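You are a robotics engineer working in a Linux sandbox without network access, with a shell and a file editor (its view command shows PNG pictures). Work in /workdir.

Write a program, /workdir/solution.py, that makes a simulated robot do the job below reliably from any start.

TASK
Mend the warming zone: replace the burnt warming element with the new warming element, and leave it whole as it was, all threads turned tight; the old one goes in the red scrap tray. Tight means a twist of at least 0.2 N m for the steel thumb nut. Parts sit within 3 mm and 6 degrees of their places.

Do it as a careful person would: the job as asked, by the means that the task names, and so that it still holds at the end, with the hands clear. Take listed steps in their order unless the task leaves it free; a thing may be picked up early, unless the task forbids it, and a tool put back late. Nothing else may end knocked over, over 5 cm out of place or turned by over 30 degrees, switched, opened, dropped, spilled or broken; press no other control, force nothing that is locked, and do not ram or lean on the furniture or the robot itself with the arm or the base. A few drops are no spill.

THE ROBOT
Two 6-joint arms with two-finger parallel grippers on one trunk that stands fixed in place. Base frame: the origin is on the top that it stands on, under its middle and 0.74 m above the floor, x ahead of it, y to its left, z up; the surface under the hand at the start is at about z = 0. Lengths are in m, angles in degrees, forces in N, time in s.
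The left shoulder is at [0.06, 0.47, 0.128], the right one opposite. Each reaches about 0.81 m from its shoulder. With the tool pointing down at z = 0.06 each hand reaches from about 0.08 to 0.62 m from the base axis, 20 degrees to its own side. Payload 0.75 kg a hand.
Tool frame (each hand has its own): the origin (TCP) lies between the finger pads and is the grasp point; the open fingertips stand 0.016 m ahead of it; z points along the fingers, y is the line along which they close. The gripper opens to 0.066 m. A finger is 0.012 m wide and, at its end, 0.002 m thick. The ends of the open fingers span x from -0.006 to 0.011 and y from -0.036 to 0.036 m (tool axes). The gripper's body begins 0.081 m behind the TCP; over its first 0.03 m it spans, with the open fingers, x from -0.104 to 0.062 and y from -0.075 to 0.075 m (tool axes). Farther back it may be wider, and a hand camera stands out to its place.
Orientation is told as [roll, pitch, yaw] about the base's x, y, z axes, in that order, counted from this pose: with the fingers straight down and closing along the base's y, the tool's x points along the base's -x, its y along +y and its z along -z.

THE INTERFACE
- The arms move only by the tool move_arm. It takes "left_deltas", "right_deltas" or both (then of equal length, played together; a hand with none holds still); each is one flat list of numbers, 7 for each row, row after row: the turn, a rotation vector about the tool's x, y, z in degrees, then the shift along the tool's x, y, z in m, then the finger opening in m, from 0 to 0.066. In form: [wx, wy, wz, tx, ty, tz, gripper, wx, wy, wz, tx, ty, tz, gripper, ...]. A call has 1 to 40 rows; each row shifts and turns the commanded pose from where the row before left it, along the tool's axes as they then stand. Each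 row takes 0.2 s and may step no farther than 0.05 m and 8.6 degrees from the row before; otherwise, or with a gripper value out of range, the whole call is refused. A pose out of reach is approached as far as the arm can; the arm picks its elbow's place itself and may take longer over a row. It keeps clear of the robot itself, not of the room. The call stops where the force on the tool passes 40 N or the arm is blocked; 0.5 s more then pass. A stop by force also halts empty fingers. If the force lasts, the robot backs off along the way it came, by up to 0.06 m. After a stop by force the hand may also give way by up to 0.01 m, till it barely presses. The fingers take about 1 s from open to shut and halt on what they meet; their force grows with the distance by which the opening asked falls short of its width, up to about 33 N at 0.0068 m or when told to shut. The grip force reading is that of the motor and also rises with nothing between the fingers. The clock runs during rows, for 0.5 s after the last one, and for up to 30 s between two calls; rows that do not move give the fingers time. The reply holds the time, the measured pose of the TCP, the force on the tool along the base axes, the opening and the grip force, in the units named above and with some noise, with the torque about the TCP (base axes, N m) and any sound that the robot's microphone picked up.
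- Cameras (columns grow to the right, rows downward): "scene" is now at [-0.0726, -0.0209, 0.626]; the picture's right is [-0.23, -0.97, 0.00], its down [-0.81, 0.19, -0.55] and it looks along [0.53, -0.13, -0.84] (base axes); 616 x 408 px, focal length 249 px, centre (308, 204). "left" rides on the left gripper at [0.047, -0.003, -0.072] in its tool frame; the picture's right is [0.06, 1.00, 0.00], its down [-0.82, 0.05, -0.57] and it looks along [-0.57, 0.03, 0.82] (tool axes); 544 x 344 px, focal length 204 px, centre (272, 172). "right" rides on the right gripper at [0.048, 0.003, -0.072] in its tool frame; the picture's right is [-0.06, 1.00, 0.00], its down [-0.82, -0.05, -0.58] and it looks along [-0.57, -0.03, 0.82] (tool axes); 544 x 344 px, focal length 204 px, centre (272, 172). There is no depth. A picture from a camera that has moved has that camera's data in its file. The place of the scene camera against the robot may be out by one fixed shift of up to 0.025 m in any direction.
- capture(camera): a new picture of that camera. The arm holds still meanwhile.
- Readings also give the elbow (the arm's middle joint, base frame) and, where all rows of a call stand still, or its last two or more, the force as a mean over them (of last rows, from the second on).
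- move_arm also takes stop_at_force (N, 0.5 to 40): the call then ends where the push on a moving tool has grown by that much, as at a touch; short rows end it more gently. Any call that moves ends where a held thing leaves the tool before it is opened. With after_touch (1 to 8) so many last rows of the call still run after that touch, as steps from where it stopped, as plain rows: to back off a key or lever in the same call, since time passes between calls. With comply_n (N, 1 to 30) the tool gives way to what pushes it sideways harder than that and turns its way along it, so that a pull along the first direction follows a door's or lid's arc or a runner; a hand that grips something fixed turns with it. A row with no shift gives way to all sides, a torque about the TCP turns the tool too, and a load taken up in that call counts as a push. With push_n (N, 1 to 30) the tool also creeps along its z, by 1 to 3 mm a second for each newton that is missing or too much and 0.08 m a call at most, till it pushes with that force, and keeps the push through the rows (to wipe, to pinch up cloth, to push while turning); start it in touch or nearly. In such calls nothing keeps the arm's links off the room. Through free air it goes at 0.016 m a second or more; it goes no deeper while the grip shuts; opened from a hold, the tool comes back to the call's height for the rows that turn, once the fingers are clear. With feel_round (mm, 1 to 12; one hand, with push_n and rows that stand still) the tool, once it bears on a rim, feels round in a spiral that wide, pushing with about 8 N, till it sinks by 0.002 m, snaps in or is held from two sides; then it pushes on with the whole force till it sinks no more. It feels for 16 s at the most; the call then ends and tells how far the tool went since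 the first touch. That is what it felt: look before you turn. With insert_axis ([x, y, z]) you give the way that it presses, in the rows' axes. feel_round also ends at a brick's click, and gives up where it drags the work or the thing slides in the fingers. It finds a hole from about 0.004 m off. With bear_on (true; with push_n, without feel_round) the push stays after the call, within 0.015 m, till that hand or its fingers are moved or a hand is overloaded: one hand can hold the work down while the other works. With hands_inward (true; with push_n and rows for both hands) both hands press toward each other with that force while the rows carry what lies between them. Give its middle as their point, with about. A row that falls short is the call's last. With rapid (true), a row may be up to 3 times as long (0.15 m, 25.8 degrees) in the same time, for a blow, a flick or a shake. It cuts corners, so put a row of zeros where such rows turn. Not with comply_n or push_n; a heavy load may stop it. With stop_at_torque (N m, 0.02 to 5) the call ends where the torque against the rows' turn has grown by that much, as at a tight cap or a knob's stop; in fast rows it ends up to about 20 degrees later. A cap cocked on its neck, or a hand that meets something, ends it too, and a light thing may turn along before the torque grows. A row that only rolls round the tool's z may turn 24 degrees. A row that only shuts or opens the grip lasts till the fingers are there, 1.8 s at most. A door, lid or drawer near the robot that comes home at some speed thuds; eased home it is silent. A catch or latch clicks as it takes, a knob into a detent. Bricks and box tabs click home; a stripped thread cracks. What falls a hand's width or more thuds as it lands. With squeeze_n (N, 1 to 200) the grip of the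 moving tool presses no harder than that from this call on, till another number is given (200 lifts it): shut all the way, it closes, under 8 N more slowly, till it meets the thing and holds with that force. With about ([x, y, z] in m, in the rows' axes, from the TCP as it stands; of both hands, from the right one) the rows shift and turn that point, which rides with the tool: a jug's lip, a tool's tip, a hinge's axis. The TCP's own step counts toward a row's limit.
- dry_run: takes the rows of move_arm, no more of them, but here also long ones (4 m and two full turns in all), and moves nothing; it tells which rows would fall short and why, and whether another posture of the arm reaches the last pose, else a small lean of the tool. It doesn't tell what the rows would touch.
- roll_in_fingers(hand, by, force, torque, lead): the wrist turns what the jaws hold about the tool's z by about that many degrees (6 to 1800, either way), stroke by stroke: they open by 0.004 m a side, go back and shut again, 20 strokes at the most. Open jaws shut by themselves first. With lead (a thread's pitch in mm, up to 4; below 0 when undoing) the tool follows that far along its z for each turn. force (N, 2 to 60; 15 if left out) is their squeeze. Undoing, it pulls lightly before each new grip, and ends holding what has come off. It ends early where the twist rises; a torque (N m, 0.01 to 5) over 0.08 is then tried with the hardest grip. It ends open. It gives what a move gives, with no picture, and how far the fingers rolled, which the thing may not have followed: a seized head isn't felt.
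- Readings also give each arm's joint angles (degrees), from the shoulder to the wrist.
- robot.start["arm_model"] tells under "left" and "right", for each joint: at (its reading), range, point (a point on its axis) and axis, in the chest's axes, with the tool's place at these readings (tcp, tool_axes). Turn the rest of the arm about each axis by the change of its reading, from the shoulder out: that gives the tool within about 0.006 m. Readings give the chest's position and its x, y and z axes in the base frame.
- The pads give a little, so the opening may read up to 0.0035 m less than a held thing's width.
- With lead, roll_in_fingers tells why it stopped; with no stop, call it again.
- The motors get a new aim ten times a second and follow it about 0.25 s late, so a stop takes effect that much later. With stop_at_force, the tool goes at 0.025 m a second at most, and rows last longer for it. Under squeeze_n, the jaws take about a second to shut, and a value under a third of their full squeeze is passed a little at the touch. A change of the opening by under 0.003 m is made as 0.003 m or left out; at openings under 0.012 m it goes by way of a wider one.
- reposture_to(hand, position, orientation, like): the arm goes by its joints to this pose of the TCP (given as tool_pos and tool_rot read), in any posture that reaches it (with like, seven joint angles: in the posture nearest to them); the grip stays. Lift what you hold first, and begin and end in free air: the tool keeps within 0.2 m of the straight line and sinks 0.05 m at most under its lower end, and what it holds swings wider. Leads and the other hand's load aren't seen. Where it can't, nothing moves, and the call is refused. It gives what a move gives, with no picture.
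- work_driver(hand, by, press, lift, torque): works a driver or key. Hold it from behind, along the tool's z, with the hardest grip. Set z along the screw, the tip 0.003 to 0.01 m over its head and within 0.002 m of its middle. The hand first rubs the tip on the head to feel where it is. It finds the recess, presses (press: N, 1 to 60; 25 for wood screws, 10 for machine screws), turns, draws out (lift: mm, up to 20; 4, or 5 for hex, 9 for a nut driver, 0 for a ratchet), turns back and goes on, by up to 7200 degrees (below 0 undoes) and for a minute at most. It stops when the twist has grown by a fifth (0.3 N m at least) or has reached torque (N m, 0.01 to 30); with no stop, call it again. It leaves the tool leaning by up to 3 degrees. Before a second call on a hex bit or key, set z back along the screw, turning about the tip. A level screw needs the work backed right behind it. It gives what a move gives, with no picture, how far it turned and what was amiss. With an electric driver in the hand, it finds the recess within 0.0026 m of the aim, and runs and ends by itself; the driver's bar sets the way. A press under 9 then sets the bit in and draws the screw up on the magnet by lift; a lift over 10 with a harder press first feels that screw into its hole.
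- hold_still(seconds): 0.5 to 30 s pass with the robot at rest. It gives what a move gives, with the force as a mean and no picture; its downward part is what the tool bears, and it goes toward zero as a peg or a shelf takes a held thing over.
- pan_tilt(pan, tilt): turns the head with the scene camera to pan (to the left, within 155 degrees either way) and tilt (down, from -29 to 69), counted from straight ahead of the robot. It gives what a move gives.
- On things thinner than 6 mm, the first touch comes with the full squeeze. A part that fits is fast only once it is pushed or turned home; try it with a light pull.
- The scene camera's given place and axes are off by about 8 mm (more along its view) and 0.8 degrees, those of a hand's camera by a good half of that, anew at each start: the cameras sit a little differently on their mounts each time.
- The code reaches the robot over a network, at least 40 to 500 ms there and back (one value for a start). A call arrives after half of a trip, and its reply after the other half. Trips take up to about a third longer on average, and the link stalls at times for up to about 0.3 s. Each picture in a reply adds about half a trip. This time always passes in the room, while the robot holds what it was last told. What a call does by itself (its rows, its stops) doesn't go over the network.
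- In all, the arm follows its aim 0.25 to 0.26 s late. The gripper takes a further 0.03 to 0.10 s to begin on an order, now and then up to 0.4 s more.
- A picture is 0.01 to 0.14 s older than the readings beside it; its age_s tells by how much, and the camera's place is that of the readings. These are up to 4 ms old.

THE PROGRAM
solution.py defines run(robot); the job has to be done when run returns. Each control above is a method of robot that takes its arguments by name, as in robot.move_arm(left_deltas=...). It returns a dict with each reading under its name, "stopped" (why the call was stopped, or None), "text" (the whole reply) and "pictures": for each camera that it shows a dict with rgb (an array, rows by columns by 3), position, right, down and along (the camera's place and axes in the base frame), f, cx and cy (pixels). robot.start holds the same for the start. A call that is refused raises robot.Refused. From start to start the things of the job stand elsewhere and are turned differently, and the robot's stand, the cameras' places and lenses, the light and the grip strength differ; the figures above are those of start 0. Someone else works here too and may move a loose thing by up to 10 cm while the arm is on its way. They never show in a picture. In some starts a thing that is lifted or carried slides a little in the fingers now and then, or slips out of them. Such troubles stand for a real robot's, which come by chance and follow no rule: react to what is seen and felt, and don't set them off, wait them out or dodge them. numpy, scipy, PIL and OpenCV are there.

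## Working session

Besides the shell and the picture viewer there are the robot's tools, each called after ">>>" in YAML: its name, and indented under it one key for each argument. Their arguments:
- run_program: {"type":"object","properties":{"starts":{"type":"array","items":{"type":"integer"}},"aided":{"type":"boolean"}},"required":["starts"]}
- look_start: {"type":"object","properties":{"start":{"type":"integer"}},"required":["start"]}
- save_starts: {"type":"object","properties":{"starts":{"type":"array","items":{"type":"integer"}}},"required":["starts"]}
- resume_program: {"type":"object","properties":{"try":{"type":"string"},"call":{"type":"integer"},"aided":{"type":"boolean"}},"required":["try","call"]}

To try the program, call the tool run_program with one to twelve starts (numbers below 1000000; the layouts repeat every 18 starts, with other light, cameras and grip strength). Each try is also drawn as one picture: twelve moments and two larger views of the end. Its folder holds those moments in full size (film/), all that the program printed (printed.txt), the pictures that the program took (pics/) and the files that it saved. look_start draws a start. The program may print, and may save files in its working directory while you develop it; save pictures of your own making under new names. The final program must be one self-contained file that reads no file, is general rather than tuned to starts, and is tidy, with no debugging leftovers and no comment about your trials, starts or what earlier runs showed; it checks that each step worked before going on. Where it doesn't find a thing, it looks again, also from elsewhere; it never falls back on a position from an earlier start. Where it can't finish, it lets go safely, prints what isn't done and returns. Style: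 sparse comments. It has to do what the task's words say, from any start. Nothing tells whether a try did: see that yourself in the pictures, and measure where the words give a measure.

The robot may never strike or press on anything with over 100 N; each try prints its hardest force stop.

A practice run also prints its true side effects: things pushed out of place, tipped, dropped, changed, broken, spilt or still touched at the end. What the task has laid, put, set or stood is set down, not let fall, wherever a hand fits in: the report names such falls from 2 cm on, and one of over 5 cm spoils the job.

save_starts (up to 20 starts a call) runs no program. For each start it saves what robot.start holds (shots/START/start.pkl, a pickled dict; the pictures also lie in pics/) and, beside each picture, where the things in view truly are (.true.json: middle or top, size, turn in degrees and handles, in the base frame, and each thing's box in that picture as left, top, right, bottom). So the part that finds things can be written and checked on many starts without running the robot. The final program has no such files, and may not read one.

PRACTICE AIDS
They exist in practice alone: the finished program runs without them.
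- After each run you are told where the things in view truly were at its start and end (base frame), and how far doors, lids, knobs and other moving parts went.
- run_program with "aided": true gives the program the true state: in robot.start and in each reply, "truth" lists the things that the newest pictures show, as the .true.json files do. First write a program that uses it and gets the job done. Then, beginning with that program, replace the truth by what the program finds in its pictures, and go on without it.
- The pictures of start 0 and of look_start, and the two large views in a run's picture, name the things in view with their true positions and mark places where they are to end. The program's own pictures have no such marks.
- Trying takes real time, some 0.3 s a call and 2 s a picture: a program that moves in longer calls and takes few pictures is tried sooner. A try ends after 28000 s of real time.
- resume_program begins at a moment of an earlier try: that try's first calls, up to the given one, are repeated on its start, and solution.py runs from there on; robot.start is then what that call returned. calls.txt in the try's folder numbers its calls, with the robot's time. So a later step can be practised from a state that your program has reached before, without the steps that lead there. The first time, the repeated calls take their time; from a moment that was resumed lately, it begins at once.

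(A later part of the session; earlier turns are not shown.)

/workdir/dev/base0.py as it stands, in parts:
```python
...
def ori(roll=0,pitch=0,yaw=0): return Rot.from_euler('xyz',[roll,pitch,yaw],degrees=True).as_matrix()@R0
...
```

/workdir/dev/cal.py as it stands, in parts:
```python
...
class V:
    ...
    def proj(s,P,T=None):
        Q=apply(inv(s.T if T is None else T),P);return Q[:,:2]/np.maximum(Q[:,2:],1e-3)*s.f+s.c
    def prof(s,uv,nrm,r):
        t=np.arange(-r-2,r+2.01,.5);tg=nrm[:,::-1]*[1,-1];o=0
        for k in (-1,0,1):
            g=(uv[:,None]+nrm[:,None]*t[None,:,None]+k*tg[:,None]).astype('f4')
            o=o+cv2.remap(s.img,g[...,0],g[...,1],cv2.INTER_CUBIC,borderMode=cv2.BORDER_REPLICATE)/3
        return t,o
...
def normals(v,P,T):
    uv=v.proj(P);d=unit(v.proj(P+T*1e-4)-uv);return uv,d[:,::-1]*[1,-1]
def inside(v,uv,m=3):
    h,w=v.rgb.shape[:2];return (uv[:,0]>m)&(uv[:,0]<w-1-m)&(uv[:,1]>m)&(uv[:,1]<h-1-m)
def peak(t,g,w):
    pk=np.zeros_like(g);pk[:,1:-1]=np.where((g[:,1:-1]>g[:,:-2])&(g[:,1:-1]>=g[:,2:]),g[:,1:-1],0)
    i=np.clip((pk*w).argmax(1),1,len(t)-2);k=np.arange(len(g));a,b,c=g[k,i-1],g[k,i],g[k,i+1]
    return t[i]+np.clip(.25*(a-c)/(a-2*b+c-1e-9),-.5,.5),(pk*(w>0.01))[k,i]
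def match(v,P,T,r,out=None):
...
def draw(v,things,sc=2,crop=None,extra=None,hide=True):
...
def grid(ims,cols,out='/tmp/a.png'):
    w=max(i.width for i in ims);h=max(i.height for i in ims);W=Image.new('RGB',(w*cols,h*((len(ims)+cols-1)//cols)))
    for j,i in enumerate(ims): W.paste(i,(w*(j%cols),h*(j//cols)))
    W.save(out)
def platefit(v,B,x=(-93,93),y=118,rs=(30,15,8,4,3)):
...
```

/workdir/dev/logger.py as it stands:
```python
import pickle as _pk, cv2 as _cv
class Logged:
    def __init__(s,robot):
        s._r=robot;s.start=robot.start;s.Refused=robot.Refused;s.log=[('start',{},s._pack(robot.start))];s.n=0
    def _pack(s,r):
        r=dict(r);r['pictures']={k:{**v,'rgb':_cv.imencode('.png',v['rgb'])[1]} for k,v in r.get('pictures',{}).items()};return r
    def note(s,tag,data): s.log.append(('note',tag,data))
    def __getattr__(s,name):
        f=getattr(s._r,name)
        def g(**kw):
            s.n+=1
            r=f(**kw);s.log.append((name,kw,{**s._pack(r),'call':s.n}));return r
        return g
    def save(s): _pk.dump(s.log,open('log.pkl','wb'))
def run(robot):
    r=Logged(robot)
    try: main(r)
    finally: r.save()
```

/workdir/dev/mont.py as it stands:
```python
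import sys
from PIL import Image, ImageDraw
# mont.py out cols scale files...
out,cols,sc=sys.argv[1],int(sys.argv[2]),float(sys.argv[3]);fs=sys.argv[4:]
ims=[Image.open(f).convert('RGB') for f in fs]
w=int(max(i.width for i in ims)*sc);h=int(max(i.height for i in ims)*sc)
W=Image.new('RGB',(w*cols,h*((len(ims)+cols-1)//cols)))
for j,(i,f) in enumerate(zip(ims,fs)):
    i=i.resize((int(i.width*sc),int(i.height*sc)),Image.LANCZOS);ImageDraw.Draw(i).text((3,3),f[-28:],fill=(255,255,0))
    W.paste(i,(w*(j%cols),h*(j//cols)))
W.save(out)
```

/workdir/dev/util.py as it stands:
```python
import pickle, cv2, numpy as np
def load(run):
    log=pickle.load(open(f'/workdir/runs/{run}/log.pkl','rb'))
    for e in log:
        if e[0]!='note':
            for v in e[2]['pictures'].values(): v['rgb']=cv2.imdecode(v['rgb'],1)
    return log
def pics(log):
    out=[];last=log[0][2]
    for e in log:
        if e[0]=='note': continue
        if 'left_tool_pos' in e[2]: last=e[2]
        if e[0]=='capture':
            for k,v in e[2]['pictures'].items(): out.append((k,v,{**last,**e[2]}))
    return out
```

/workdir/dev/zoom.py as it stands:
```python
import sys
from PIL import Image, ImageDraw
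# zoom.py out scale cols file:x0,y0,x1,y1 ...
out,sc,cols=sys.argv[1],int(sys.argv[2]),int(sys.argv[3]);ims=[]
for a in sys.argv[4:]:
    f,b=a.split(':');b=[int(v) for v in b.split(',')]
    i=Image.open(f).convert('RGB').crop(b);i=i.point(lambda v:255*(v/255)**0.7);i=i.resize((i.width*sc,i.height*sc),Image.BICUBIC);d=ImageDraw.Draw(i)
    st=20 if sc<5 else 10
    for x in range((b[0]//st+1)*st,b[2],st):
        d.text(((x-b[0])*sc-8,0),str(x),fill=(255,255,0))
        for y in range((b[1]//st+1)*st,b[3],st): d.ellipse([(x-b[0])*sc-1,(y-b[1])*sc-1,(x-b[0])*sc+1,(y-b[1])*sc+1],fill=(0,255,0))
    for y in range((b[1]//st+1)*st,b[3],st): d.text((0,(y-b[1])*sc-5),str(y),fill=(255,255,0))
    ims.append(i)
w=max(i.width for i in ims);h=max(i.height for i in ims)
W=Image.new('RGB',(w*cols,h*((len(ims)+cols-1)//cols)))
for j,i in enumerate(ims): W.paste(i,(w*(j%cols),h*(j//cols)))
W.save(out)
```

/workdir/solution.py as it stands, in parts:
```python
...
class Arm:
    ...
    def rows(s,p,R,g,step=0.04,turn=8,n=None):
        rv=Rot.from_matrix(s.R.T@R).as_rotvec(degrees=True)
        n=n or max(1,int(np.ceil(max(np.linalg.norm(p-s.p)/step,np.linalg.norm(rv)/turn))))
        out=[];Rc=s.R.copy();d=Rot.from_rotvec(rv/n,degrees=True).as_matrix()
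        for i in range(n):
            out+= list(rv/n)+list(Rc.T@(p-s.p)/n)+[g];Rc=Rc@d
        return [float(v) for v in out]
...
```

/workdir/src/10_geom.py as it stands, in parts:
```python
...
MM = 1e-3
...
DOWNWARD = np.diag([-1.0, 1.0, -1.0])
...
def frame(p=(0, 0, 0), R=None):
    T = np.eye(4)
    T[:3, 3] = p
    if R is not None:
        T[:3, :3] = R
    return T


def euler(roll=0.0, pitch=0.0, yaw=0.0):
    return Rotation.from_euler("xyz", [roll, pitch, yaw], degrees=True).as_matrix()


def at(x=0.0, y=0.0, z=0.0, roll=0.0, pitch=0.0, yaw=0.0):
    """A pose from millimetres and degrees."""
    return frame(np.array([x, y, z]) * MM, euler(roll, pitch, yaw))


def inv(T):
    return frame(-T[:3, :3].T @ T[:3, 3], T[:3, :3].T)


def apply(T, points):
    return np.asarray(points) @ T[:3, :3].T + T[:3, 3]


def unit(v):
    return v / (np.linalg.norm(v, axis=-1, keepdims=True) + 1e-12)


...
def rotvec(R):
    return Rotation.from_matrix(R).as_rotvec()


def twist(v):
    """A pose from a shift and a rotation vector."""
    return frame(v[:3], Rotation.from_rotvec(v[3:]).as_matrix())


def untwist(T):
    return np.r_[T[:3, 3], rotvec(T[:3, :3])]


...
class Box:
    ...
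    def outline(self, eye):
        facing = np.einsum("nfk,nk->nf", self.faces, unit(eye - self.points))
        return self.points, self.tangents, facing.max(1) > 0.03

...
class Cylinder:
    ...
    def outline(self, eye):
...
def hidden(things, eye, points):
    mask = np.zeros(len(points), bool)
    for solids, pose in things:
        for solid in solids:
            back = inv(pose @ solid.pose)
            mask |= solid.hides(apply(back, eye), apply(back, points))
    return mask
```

View /tmp/a.png

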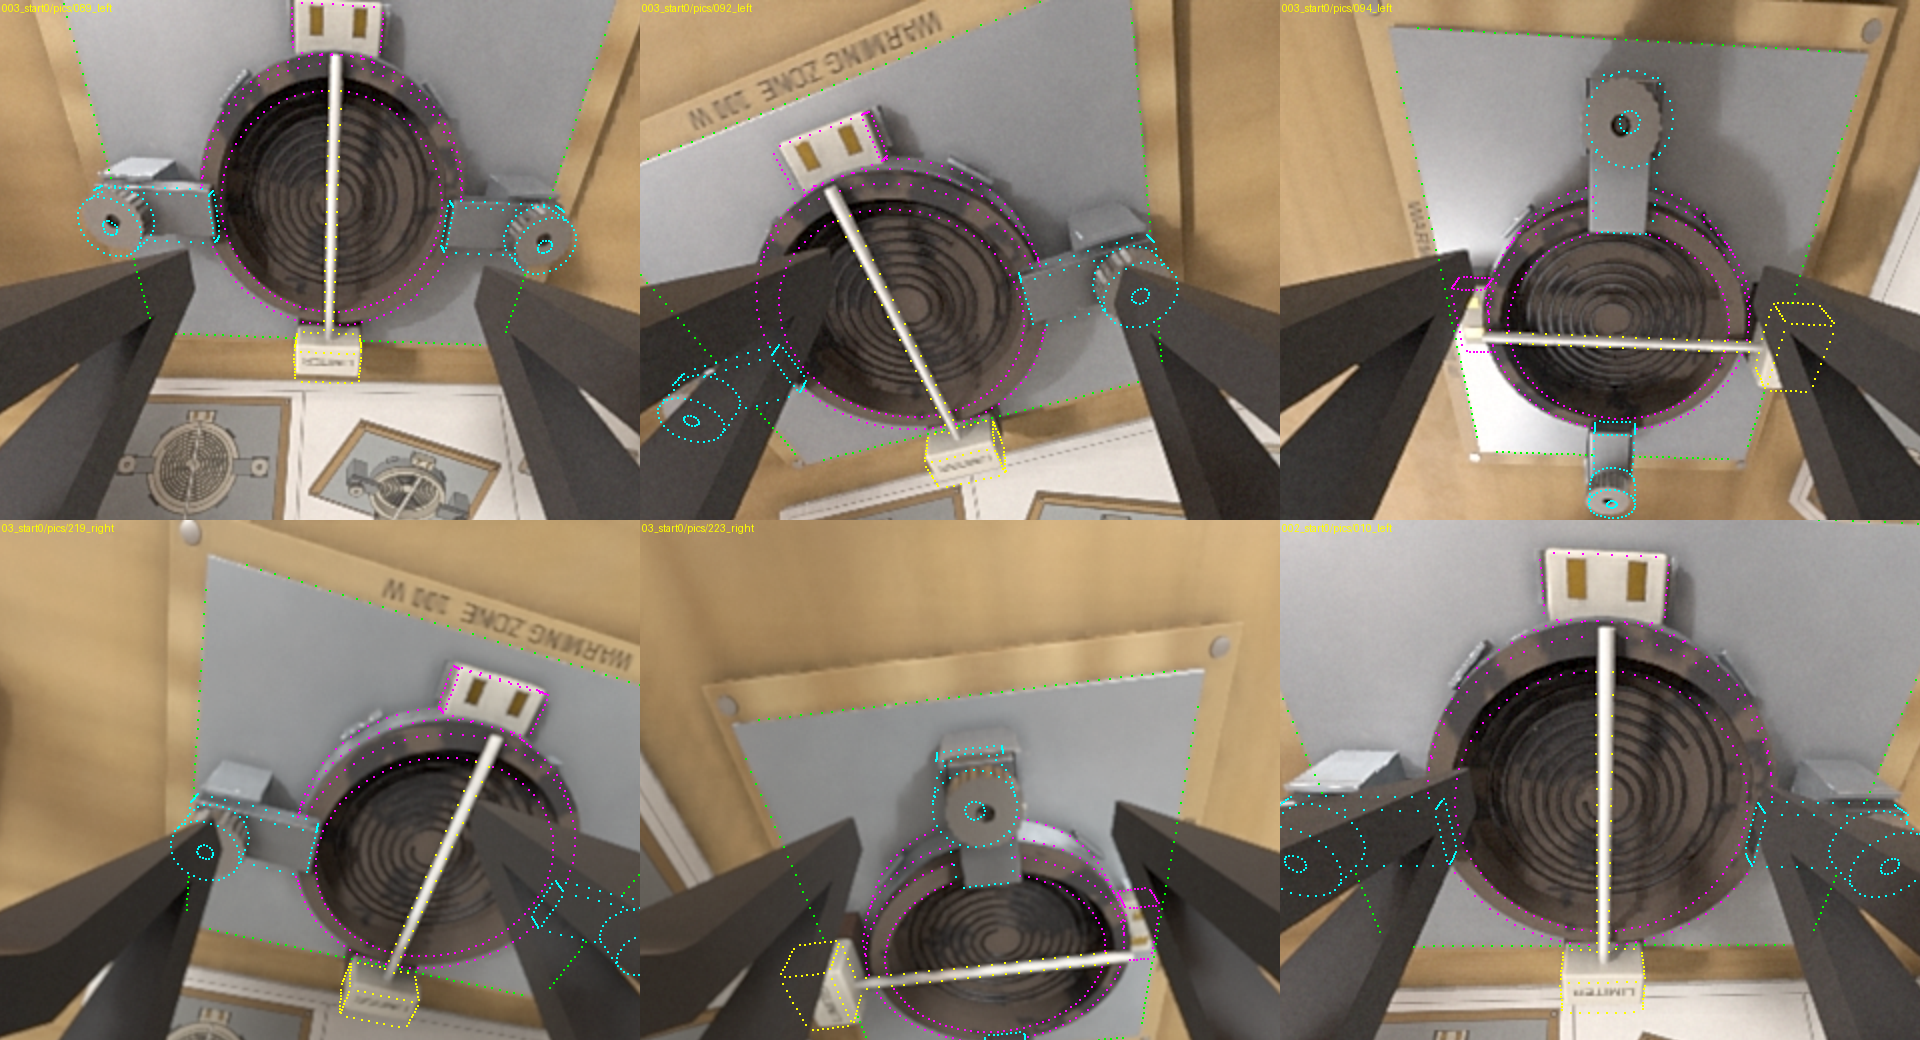

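```bash
cd /workdir; P=runs/003_start0/pics; python3 dev/zoom.py /tmp/a.png 3 2 $P/244_right.png:110,110,430,344 $P/251_right.png:110,110,430,344 $P/123_left.png:110,110,430,344 $P/133_left.png:110,110,430,344; cat > /tmp/t.py <<'EOF'
exec(open('/workdir/dev/cal.py').read())
log=load('003_start0')
for i,(k,v,r) in enumerate(pics(log)):
    if i in(0,1,14,15,16,17,18,19,20,21,33,34,35,36,37,38):
        T=frame(r[k+'_tool_pos'],euler(*r[k+'_tool_rot'])@DOWNWARD);X=inv(T)@V(v).T0
        print(i,k,r[k+'_gripper_width'],X[:3,3]*1e3,np.degrees(rotvec(X[:3,:3])))
EOF
python3 /tmp/t.py
```

```text
0 left 0.0659 [ 47.25  -2.77 -72.06] [-28.08 -26.45  83.59]
1 left 0.0659 [ 47.21  -2.56 -71.97] [-28.09 -26.5   83.59]
14 left 0.0659 [ 47.57  -3.21 -71.99] [-28.03 -26.39  83.63]
15 left 0.0659 [ 47.27  -2.86 -71.37] [-28.19 -26.42  83.61]
16 left 0.05 [ 47.13  -2.86 -71.71] [-28.16 -26.44  83.61]
17 left 0.0382 [ 47.42  -2.58 -71.6 ] [-28.14 -26.51  83.63]
18 left 0.0259 [ 47.09  -2.6  -71.76] [-28.1  -26.41  83.65]
19 left 0.0119 [ 46.79  -2.63 -71.89] [-28.09 -26.45  83.58]
20 left 0.0 [ 46.77  -2.74 -71.91] [-28.11 -26.42  83.62]
21 right 0.0659 [ 48.     1.96 -71.93] [-26.95 -28.57  90.12]
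33 right 0.0659 [ 47.46   1.88 -72.32] [-26.9  -28.49  90.2 ]
34 right 0.05 [ 47.34   1.88 -72.06] [-26.86 -28.52  90.11]
35 right 0.0382 [ 47.39   1.97 -72.13] [-26.91 -28.48  90.21]
36 right 0.0259 [ 47.39   1.97 -72.13] [-26.9  -28.49  90.21]
37 right 0.0119 [ 47.39   1.97 -72.13] [-26.89 -28.49  90.21]
38 right 0.0 [ 47.39   1.97 -72.13] [-26.89 -28.5   90.22]
```

View /tmp/a.png

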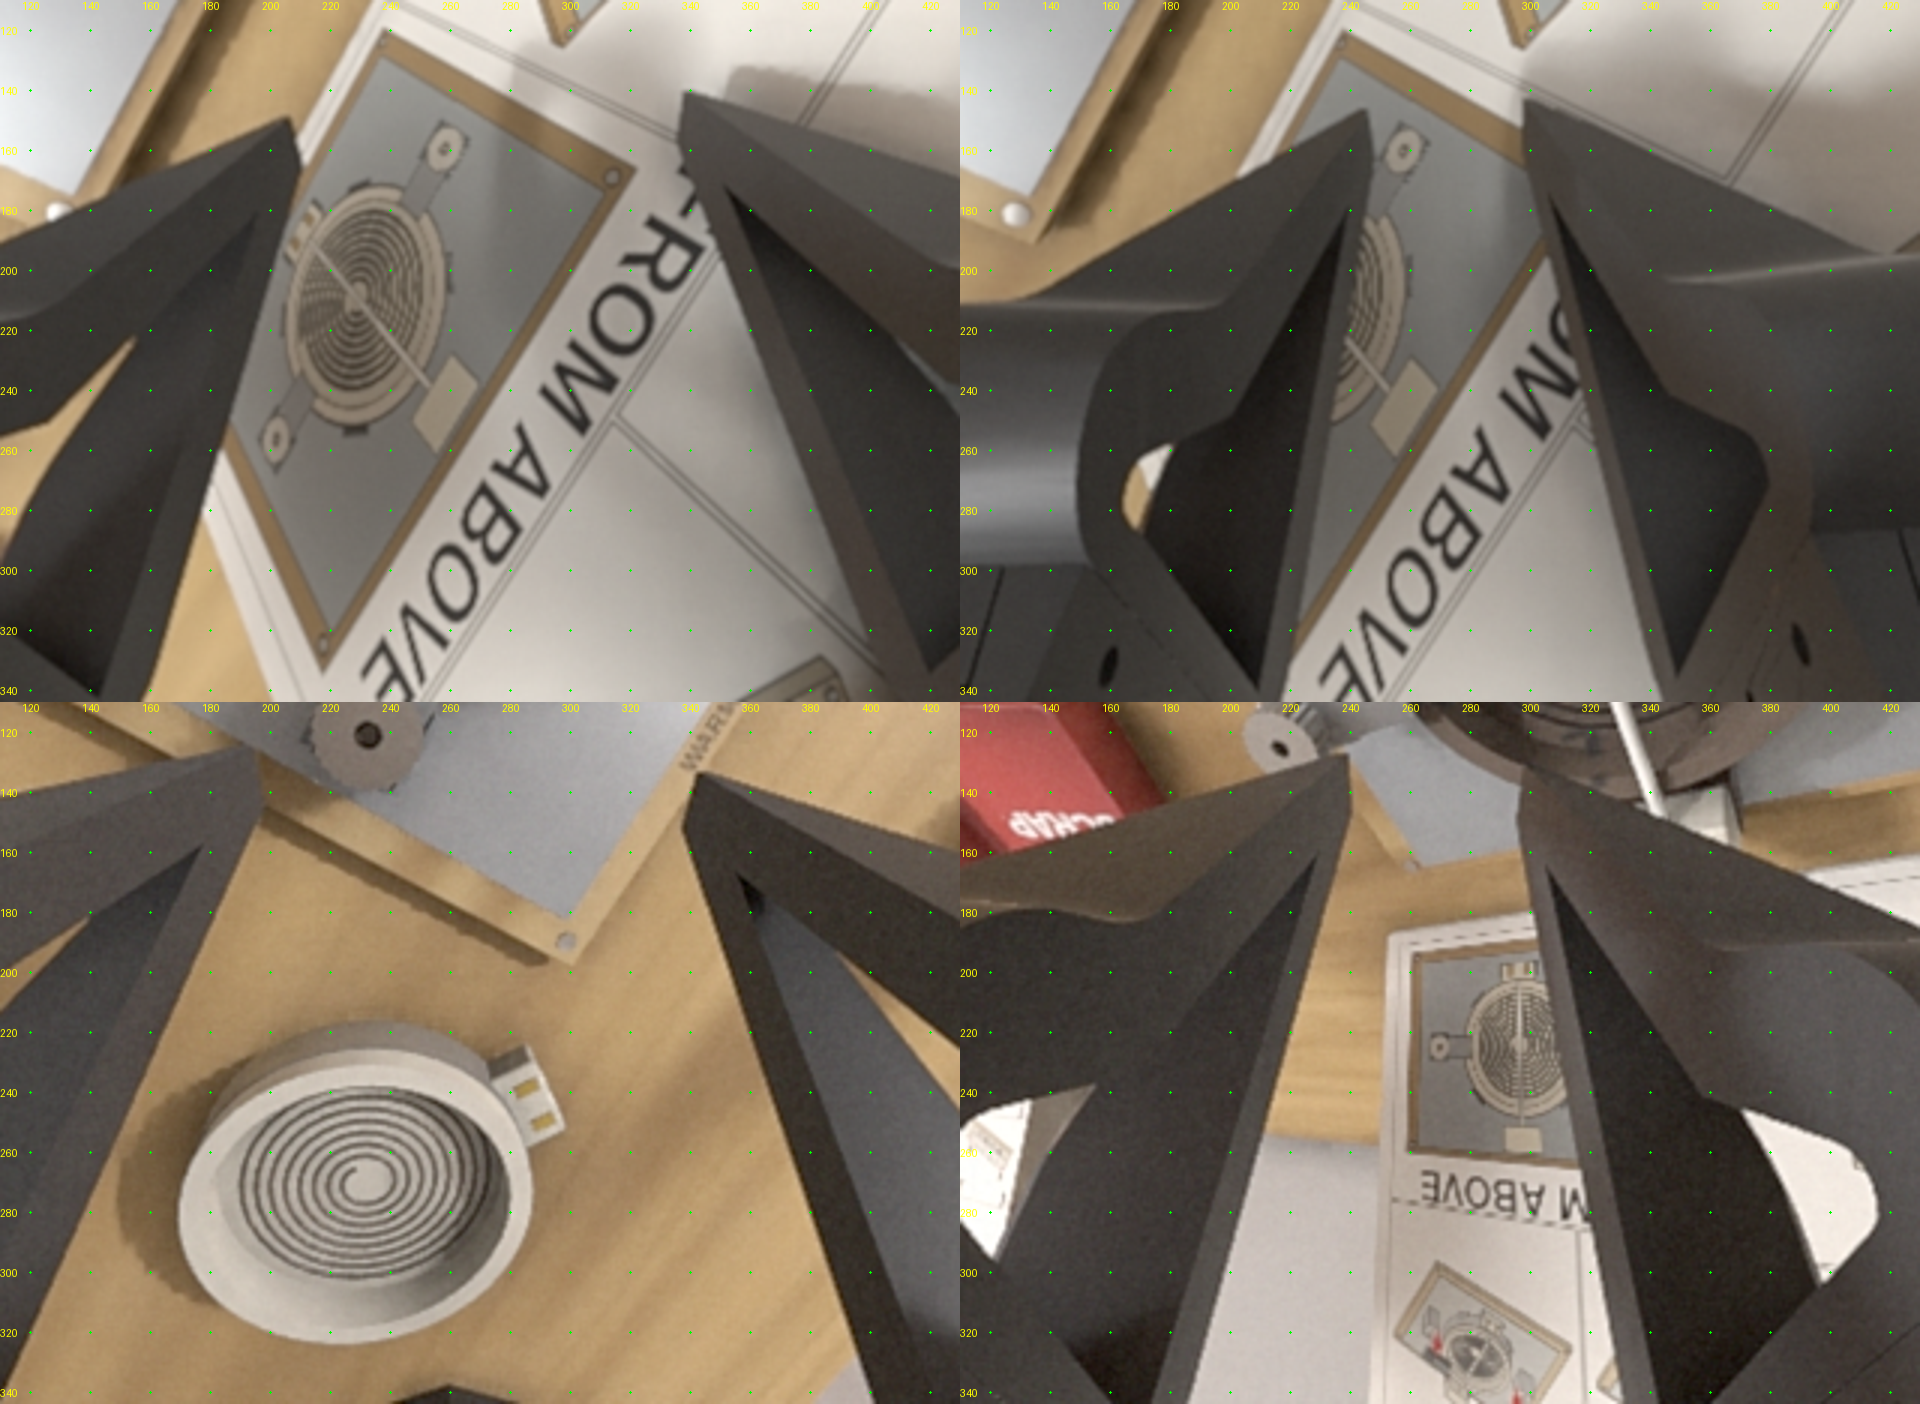

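```bash
cd /workdir; cat > dev/calfinger.py <<'EOF'
exec(open('/workdir/dev/cal.py').read())
import pickle
sets=[]
def mk(k,v,r,name):
    T=frame(r[k+'_tool_pos'],euler(*r[k+'_tool_rot'])@DOWNWARD);u=V(v,name);u.T0=inv(T)@u.T0;u.T=u.T0.copy();u.w=r[k+'_gripper_width']*1e3;u.k=k;return u
pc=pics(load('003_start0'))
sets.append([mk(*pc[i],f'L{i}') for i in (14,15,16,17,18,2,9)]);sets.append([mk(*pc[i],f'R{i}') for i in (33,34,35,36,27,29)])
for i in range(1,18):
    s=pickle.load(open(f'/workdir/shots/{i}/start.pkl','rb'))
    for k in ('left','right'): sets.append([mk(k,s['pictures'][k],s,f'{i}{k}')])
names=['xa','xb','yb','t','xc','yc','y0'];m0=np.array([5,-12,1,1.5,15,18,0.])
def model(m,w):
    xa,xb,yb,t,xc,yc,y0=m;P=[];T=[];O=[]
    for s in (1,-1):
        for a,b,n,o in (((xa,0,16),(-xa,0,16),6,(0,-1,0)),((-xa,0,16),(xb,yb,-30),20,(0,-1,0)),((xa,t,16),(xc,yc,-15),20,(1,0,0))):
            a=(np.array(a)+[0,w/2+y0,0])*[1,s,1]*MM;b=(np.array(b)+[0,w/2+y0,0])*[1,s,1]*MM
            P+=list(a+(b-a)*np.linspace(.15 if n==6 else .05,.85 if n==6 else 1,n)[:,None]);T+=[unit(b-a)]*n;O+=[np.array(o)*[1,s,1]]*n
    return np.array(P),np.array(T),np.array(O,float)
def onrm(v,P,T,O):
    uv,n=normals(v,P,T);return uv,n*np.sign(((v.proj(P+O*1e-3)-uv)*n).sum(1))[:,None]
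for S in sets:
    v=S[0];P,T,O=model(m0,v.w);uv,n=onrm(v,P,T,O);Q=apply(inv(v.T),P)
    G=np.stack(np.meshgrid(np.arange(-10,10.1,1),np.arange(-10,10.1,1),np.arange(-16,16.1,2)),-1).reshape(-1,3)*MM
    q=Q[None]-G[:,None];u=(q[...,:2]/q[...,2:]*v.f+v.c);L=np.log(cv2.GaussianBlur(v.rgb.max(2).astype('f4'),(0,0),1.5)+10)
    sm=lambda u:cv2.remap(L,u[...,0].astype('f4'),u[...,1].astype('f4'),cv2.INTER_LINEAR,borderMode=cv2.BORDER_REPLICATE)
    wt=np.exp((P[:,2]-.016)/.015)
    sc=(np.clip(sm(u+2*n)-sm(u-2*n),-.6,.6)*wt).mean(1);g=G[sc.argmax()]
    T0=v.T0
    for v in S: v.T0=T0;v.T=T0@frame(g)
m=m0.copy()
for r in (12,8,4,3,2):
    C=[]
    for si,S in enumerate(sets):
        for v in S:
            P,T,O=model(m,v.w);uv,n=onrm(v,P,T,O);t,o=v.prof(uv,n,r);g=gaussian_filter1d(o.mean(2),1.,axis=1,order=1)*2
            d,s=peak(t,g,np.exp(-.5*(t/r)**2)*(abs(t)<=r)*(np.roll(o.max(2),5,1)<80));C.append((si,v,uv+n*d[:,None],n,(s>6)&inside(v,uv)))
    def res(x):
        out=[x[7:]/np.tile([3,3,5,5,5,5],len(sets))*.2];cache={}
        for si,v,q,n,k in C:
            if v.w not in cache: cache[v.w]=model(x[:7],v.w)[0]
            out.append(((v.proj(cache[v.w],v.T0@twist(x[7+6*si:13+6*si]*MM))-q)*n).sum(1)[k]*(1 if si<2 else .5))
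        return np.concatenate(out)
    x0=np.r_[m,np.concatenate([untwist(inv(S[0].T0)@S[0].T)/MM for S in sets])]
    o=least_squares(res,x0,loss='soft_l1',f_scale=r/8,max_nfev=8);m=o.x[:7];X=o.x[7:].reshape(-1,6)
    for S,a in zip(sets,X):
        for v in S: v.T=v.T0@twist(a*MM)
    print(r,dict(zip(names,m.round(2).tolist())),np.median(abs(o.fun)))
print(X[:2]);print(X.mean(0),X.std(0),abs(X).max(0))
ims=[]
for S in sets[:24]:
    v=S[0];im=Image.fromarray(v.rgb);d=ImageDraw.Draw(im)
    for x,y in v.proj(model(m,v.w)[0]): d.point((round(x),round(y)),fill=(0,255,0))
    ims.append(im.crop((110,90,430,260)))
grid(ims,6)
pickle.dump({'left':sets[0][0].T,'right':sets[1][0].T,'left0':sets[0][0].T0,'right0':sets[1][0].T0},open('/tmp/he.pkl','wb'))
EOF
time python3 dev/calfinger.py
```

```text
12 {'xa': 4.81, 'xb': -19.7, 'yb': 3.93, 't': 3.89, 'xc': 10.74, 'yc': 15.68, 'y0': -0.12} 0.08058846328952157
8 {'xa': 4.69, 'xb': -20.89, 'yb': 4.46, 't': 3.19, 'xc': 11.34, 'yc': 15.62, 'y0': -0.1} 0.059163275599544915
4 {'xa': 4.76, 'xb': -21.17, 'yb': 4.56, 't': 2.67, 'xc': 11.27, 'yc': 15.62, 'y0': -0.12} 0.045160992860769876
3 {'xa': 4.8, 'xb': -21.25, 'yb': 4.58, 't': 2.48, 'xc': 11.24, 'yc': 15.6, 'y0': -0.12} 0.04137686709838628
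2 {'xa': 4.82, 'xb': -21.29, 'yb': 4.58, 't': 2.36, 'xc': 11.23, 'yc': 15.58, 'y0': -0.12} 0.03921630354152336
[[ 2.24  3.41  6.21 -1.35 -3.85  1.77]
 [ 0.89 -2.94 -5.14 -3.94 -1.54  9.54]]
[ 0.18  1.74  2.4  -0.65 -1.05  0.75] [3.25 2.81 5.41 4.79 6.01 5.6 ] [ 8.83  7.44 15.91 10.62 22.7  15.74]
real	0m20.050s
user	0m26.406s
sys	0m0.292s
```

View /tmp/a.png

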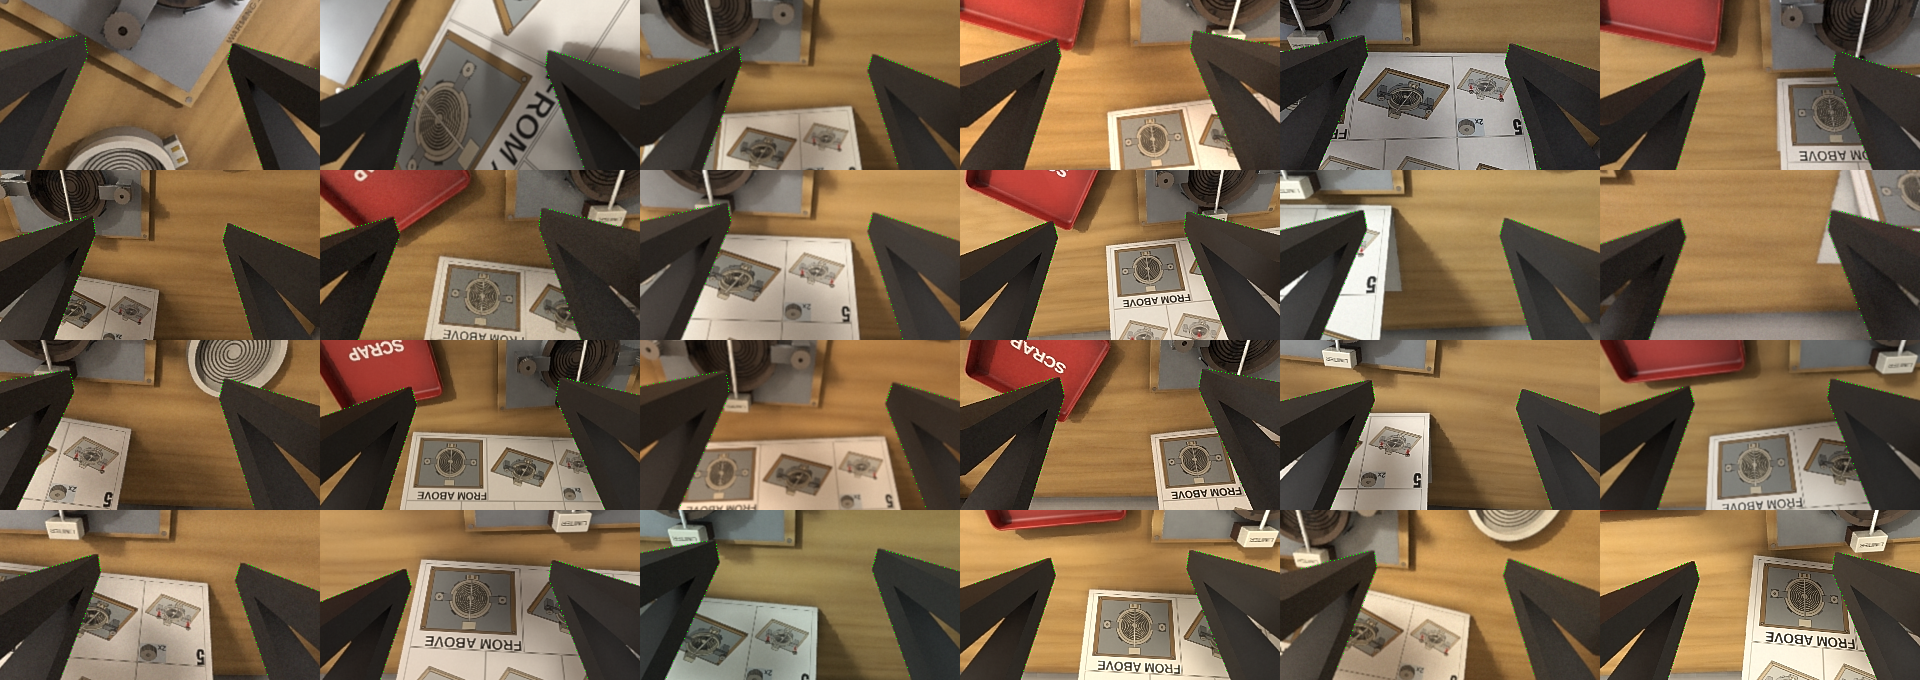

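```bash
cd /workdir
cat >> dev/cal.py <<'EOF'
def finger_mask(v,X,w):
    m=np.zeros(v.rgb.shape[:2],np.uint8)
    for s in (1,-1):
        for hull in ([(7.3,0,16),(-2.3,0,16),(7.3,2.4,16),(-26,6.6,-50),(18.9,26.2,-40),(24,4.6,-30),(-10,40,-50)],[(24,4.6,-30),(24,60,-30),(27,6,-45),(27,60,-45),(-26,6.6,-50),(-26,60,-50)]):
            uv=v.proj((np.array(hull)+[0,w/2,0])*[1,s,1]*MM,X);cv2.fillConvexPoly(m,cv2.convexHull(uv.round().astype(np.int32)),1)
    return cv2.dilate(m,np.ones((9,9),np.uint8))>0
def free(v,uv):
    ok=inside(v,uv);i=np.where(ok[:,None],uv,0).round().astype(int);return ok&~v.mask[i[:,1],i[:,0]]
def bundle(views,build,p0,fixed=(),rs=(5,3,2,2),sig=3.,smin=4,verbose=True):
    """build(p,view)->list of (solids,pose); first thing is the plate"""
    from scipy.sparse import lil_matrix
    p=dict(p0);keys=[k for k in p if k not in fixed]
    def pts(p,v,eye):
        th=build(p,v);o=[outline(s,T,eye) for s,T in th]
        return th,np.concatenate([apply(t[1],a[0]) for t,a in zip(th,o)]),np.concatenate([a[1]@t[1][:3,:3].T for t,a in zip(th,o)]),np.concatenate([a[2] for a in o])
    for r in rs:
        n=len(keys);H=np.zeros((n+6*len(views),)*2);rows=[]
        for vi,v in enumerate(views):
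            eye=v.T[:3,3];th,P,T,ok=pts(p,v,eye);ok&=~hidden(th,eye,P)&free(v,v.proj(P))&(apply(inv(v.T),P)[:,2]>.02)
            q,nr,s=match(v,P[ok],T[ok],r);k=np.flatnonzero(ok)[s>smin];q,nr=q[s>smin],nr[s>smin]
            e0=((v.proj(P[k])-q)*nr).sum(1);J=np.zeros((len(k),n+6*len(views)))
            for i,key in enumerate(keys): J[:,i]=(((v.proj(pts({**p,key:p[key]+.01},v,eye)[1][k])-q)*nr).sum(1)-e0)/.01
            for i in range(6): J[:,n+6*vi+i]=(((v.proj(P[k],v.T@twist(np.eye(6)[i]*1e-5))-q)*nr).sum(1)-e0)/.01
            rows.append((J,e0))
        J=np.vstack([a for a,b in rows]);e=np.concatenate([b for a,b in rows]);x=np.zeros(J.shape[1])
        pr=np.r_[np.full(n,1/sig**2),np.concatenate([np.full(6,getattr(v,'stiff',1/100)) for v in views])]*.3**2;off=np.r_[[p[k]-p0[k] for k in keys],np.zeros(6*len(views))]
        for it in range(12):
            w=1/(1+((e+J@x)/(r/6))**2);H=J.T@(J*w[:,None])+np.diag(pr);x=-np.linalg.solve(H,J.T@(w*e)+pr*off)
        for i,k in enumerate(keys): p[k]+=x[i]
        for vi,v in enumerate(views): v.T=v.T@twist(x[n+6*vi:n+6*vi+6]*MM)
        if verbose: print(r,len(e),np.median(abs(e+J@x)).round(3))
    sd=np.sqrt(np.diag(np.linalg.inv(H)))*.3
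    print(', '.join(f'{k}={p[k]:.2f}'+(f'(±{sd[i]:.1f})' if sd[i]>.15 else '') for i,k in enumerate(keys)))
    return p
EOF
cat > /tmp/t.py <<'EOF'
exec(open('/workdir/dev/cal.py').read())
import pickle
he=pickle.load(open('/tmp/he.pkl','rb'))
for k in ('left','right'): he[k]=at(x=2.5)@he[k]
B=at(283,15,0);log=load('003_start0');pc=pics(log);views=[]
for i,(k,pic,r) in enumerate(pc):
    if i in (16,17,18,19,20,30,31,32,34,35,36,37,38,10,13): continue
    v=V(pic,f'{i}{k}');v.k=k;v.q=np.array(r[k+'_joint angles'])[[0,1,3,4,5,6]];v.tool=v.T0@inv(he[k+'0'])
    E=Rotation.from_rotvec({'left':[.2,-.2,-1.3],'right':[-.8,2,-2.2]}[k],degrees=True).as_matrix()
    v.T0=frame(v.tool[:3,3],E@v.tool[:3,:3])@he[k];v.T=v.T0.copy();v.mask=finger_mask(v,he[k],r[k+'_gripper_width']*1e3)
    platefit(v,B,rs=(12,6,3));views.append(v)
p0=dict(x0=-93,x1=93,py=118,dr=65,dz=34,ro=64,ri=55,ex=0,ey=0,tx=-81,ty=17.5,tz0=20,tz1=34,nr=12.6,nb=3,nx=-1,ny=95,nz=69,cw=11,c0=55.5,c1=106.5,cxl=-1,cxr=-1,cz=54,l0=73,l1=95,ly=19,lz0=36,lz1=56,rr=2.5,rz=47,ez=44)
def build(p,v):
    g=type('g',(),p)
    return [([Box((g.x0,g.x1),(-g.py,g.py),(12,14),n=40,edges='top')],B),([Cylinder(g.dr,(14,g.dz),n=90,edges='none'),Cylinder(g.ro,(g.dz,g.ez),bore=g.ri,n=90,edges='top'),Box((g.tx,-60),(-g.ty,g.ty),(g.tz0,g.tz1),edges='upper')],B@at(g.ex,g.ey)),
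     ([Cylinder(g.nr,(54,g.nz),at(g.nx,s*g.ny),bore=g.nb) for s in (1,-1)]+[Box((c-g.cw,c+g.cw),(s*g.c0,s*g.c1),(44,g.cz)) for s,c in ((1,g.cxl),(-1,g.cxr))],B),([Box((g.l0,g.l1),(-g.ly,g.ly),(g.lz0,g.lz1)),Cylinder(g.rr,(-63,73),at(z=g.rz,pitch=90),edges='sides',sides=20)],B)]
p=bundle(views,build,p0,fixed=('ny','x0','dr','dz'),rs=(8,5,3,2,2))
for v in views:
    Tt=v.T@inv(he[v.k]);print(v.name,v.q,(Tt[:3,3]-v.tool[:3,3])*1e3,np.degrees(rotvec(Tt[:3,:3]@v.tool[:3,:3].T)))
ims=[]
for i in (1,3,5,15,17,21):
    v=views[i];v.rgb=v.rgb.copy();v.rgb[v.mask,2]+=30;ims.append(draw(v,build(p,v),crop=(110,0,430,240)))
grid(ims,3)
EOF
time python3 /tmp/t.py
```

```text
8 8734 0.471
5 8771 0.272
3 8627 0.222
2 8483 0.2
2 8468 0.196
x1=97.11, py=120.06, ro=63.90, ri=55.71, ex=-0.79, ey=0.17, tx=-81.19, ty=17.46, tz0=20.00(±3.0), tz1=28.89, nr=12.47, nb=3.05, nx=-0.86, nz=69.20, cw=10.97, c0=55.86, c1=106.79, cxl=-0.90, cxr=-0.84, cz=53.83, l0=71.96, l1=93.41, ly=18.75, lz0=35.39, lz1=55.49, rr=2.17, rz=47.78, ez=44.07
0left [66.  28.3 59.9  0.  91.5 66. ] [0.07 1.04 2.28] [ 0.07 -0.29 -0.83]
1left [66.3 20.2 81.3 -0.2 80.1 46.5] [-0.39  1.25  2.07] [ 0.16 -0.32 -1.06]
2left [ 60.5  19.7  79.7  -0.1  81.8 -29.2] [0.51 1.99 2.35] [ 0.74 -0.37 -1.05]
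3left [ 58.5  16.6  90.5  -0.1  74.3 -31.2] [0.3  2.18 2.11] [ 0.78 -0.34 -1.22]
4left [58.3 16.4 90.7  0.1 74.2  8. ] [-0.73  1.76  2.16] [ 0.65 -0.25 -1.17]
5left [58.3 16.3 90.8 -0.2 74.2 58.3] [-0.68  0.41  1.88] [ 0.55 -0.2  -1.21]
6left [ 58.3  16.2  90.8  -0.1  74.2 108. ] [-0.03 -0.28  2.01] [ 0.29 -0.43 -1.28]
7left [ 58.   16.1  90.8   0.2  74.1 175.3] [ 1.43 -0.06  1.98] [ 0.45 -0.72 -1.26]
8left [ 70.4  12.7  92.3   0.   76.1 148.3] [ 1.12 -0.43  2.53] [ 0.07 -0.64 -1.14]
9left [ 58.3  26.7  70.2   6.3  98.6 175.2] [ 1.47 -0.24  1.3 ] [ 0.41 -0.64 -1.09]
11left [ 58.2  24.9  77.3   6.3  95.3 174.6] [1.86 0.11 1.23] [ 0.4  -0.48 -1.07]
12left [ 57.6  24.8  77.4   7.1  95.3 175. ] [ 1.83 -0.08  1.56] [ 0.41 -0.62 -1.19]
14left [ 55.9   1.8 108.2  12.1  53.1 171.1] [0.51 0.3  1.49] [ 0.57 -0.88 -1.27]
15left [61.9 17.  84.4  8.8 59.2 30.2] [-1.4   1.43  1.64] [ 0.39 -0.53 -1.22]
21right [67.6 36.1 47.1 -0.3 96.4 67.4] [ 0.82 -5.58 -0.26] [-1.18  1.77 -1.27]
22right [67.7 26.  72.7 -0.4 82.8 48. ] [ 1.21 -6.09 -0.2 ] [-1.16  1.77 -1.63]
23right [ 62.3  25.5  71.7  -0.3  84.5 -27.7] [ 1.79 -5.01  0.12] [-1.02  2.04 -1.68]
24right [ 60.4  21.5  83.3  -0.3  76.6 -29.6] [ 1.78 -5.03  0.13] [-0.92  2.06 -1.91]
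25right [60.4 21.3 83.6 -0.3 76.5 10.4] [ 1.01 -5.48  0.11] [-0.84  1.98 -1.91]
26right [60.4 21.1 83.7 -0.1 76.5 60.1] [-0.05 -5.24  0.36] [-0.9   1.79 -1.9 ]
27right [ 60.3  21.   83.7  -0.1  76.5 109.7] [-0.26 -3.8   0.62] [-1.06  1.82 -1.82]
28right [ 60.2  20.9  83.7  -0.1  76.6 175.1] [ 0.72 -2.61  0.63] [-1.32  1.82 -1.87]
29right [ 72.   18.   85.1  -0.1  78.3 147.8] [ 0.93 -3.82 -0.3 ] [-1.7   1.44 -1.81]
33right [43.  39.  53.4 17.5 71.1 89.7] [-13.99  -1.4   17.36] [-0.22 -4.72 -0.42]
real	0m10.055s
user	0m11.057s
sys	0m0.104s
```

View /tmp/a.png

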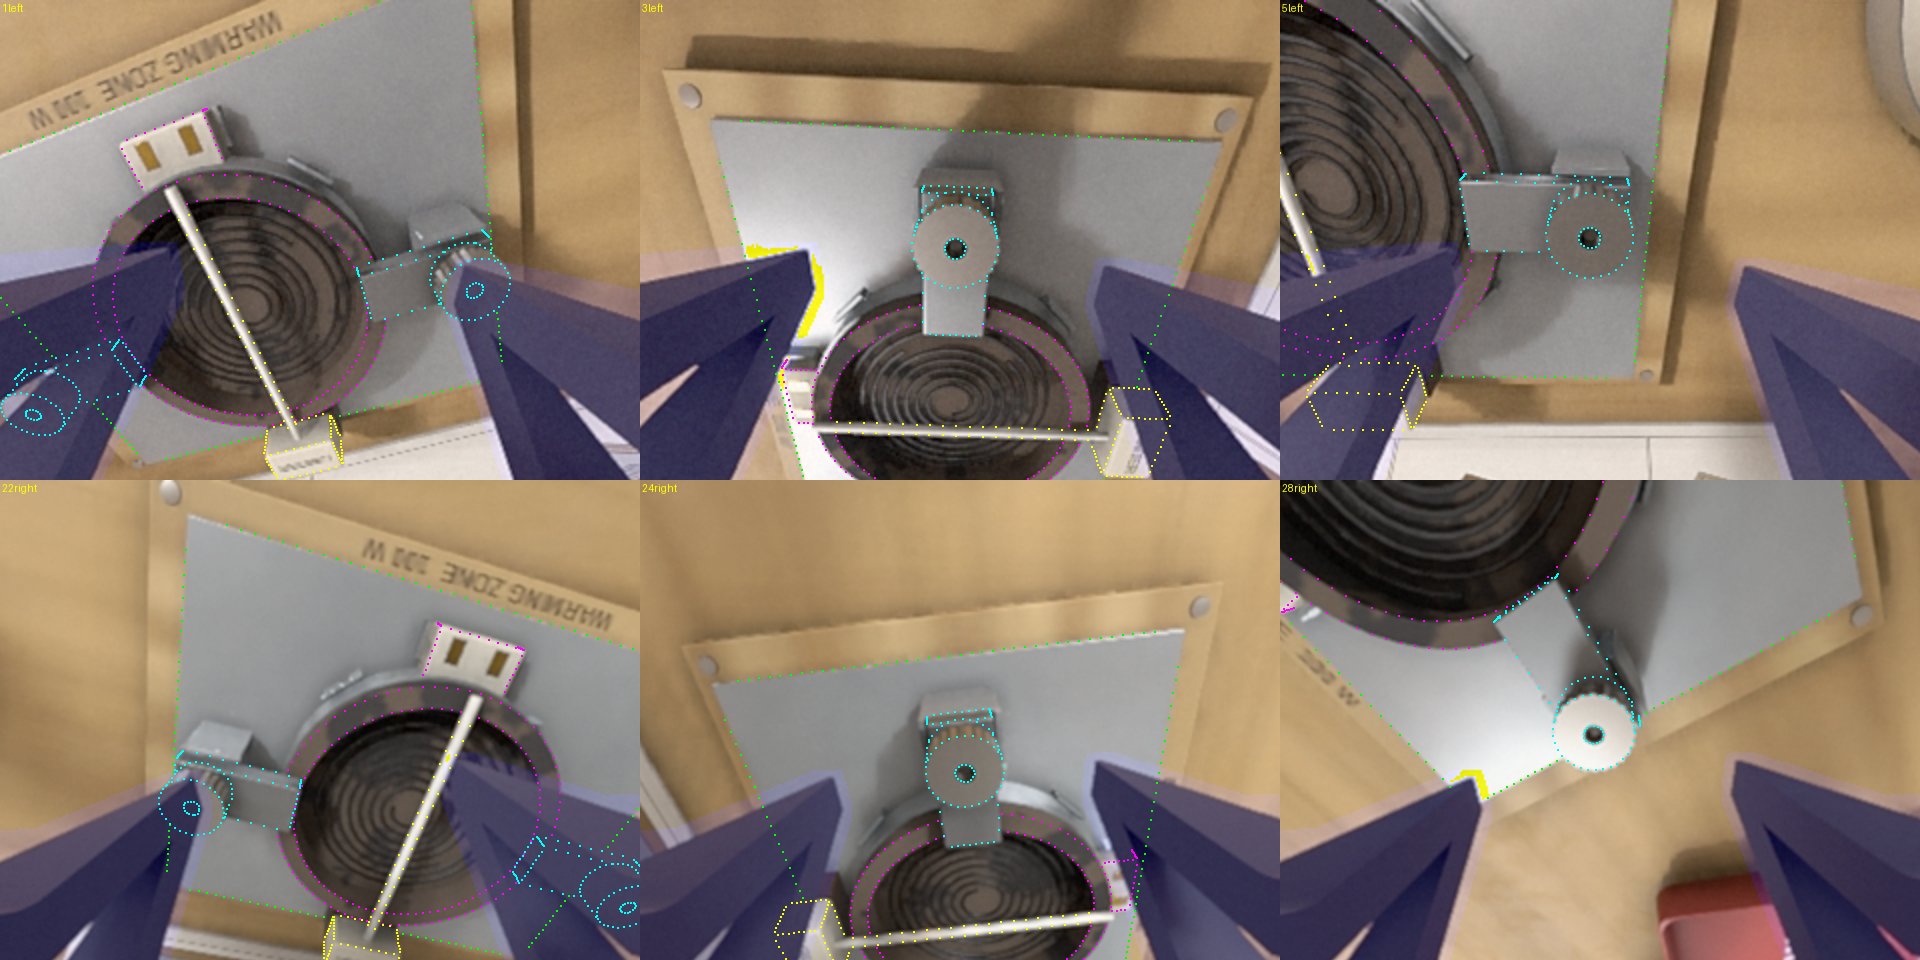

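```bash
cd /workdir; python3 -c "import matplotlib; print(matplotlib.__version__)"; cat > /tmp/t.py <<'EOF'
import sys; sys.path.insert(0,'/workdir/dev')
from util import *; from base0 import *
np.set_printoptions(suppress=True,precision=2,linewidth=200)
log=load('003_start0');st=log[0][2]
J=[0,1,3,4,5,6]
def fk(side,q):
    m=st['arm_model'][side];p=np.array(m['tcp']);R=np.array(m['tool_axes']).T
    for k in range(5,-1,-1):
        j=J[k];r=Rot.from_rotvec(np.array(m['axis'][j])*(q[k]-m['at'][j]),degrees=True).as_matrix();c=np.array(m['point'][j])
        p=c+r@(p-c);R=r@R
    return p+st['chest position'],R
def ik(side,p,R,q):
    q=np.array(q,float)
    def e(q):
        a,B=fk(side,q);return np.r_[a-p,Rot.from_matrix(B@R.T).as_rotvec()]
    for i in range(3):
        e0=e(q);Jm=np.array([(e(q+d*1e-3)-e0)/1e-3 for d in np.eye(6)]).T
        q=q-np.linalg.solve(Jm,e0)
    return q
D={'left':[],'right':[]}
for i,e in enumerate(log):
    if e[0]=='note':
        side,p,R=e[2];r=log[i-1][2];q=np.array(r[side+'_joint angles'])[J]
        if len(D[side])<68: D[side].append((ik(side,p,R,q),q,ik(side,np.array(r[side+'_tool_pos']),ori(*r[side+'_tool_rot']),q)))
W=np.full((900,1800,3),255,np.uint8)
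for a,side in enumerate(D):
    d=np.array(D[side][1:58])
    for b,j in enumerate((0,1,2,4)):
        x=d[:,0,j];y=d[:,1,j]-x;y2=d[:,2,j]-x;x=x-x.mean();sx=200/abs(x).max()
        o=np.array([225+450*b,225+450*a]);
        for t in (-1,-.5,0,.5,1,1.5): cv2.line(W,(o[0]-200,int(o[1]-t*120)),(o[0]+200,int(o[1]-t*120)),(200,200,200) if t else (0,0,0),1)
        for yy,c in ((y,(255,0,0)),):
            P=(np.c_[x*sx,-yy*120]+o).astype(int)
            for k in range(len(P)-1): cv2.arrowedLine(W,tuple(P[k]),tuple(P[k+1]),[(255,0,0),(0,150,0),(0,0,255),(0,0,0)][k//18],1,cv2.LINE_AA,tipLength=.15)
        cv2.putText(W,f'{side} j{j} range +-{abs(x).max():.1f}',(o[0]-200,o[1]+200),0,.6,(0,0,0))
cv2.imwrite('/tmp/a.png',W)
EOF
python3 /tmp/t.py
```

```text
Traceback (most recent call last):
  File "<string>", line 1, in <module>
    import matplotlib; print(matplotlib.__version__)
    ^^^^^^^^^^^^^^^^^
ModuleNotFoundError: No module named 'matplotlib'
```

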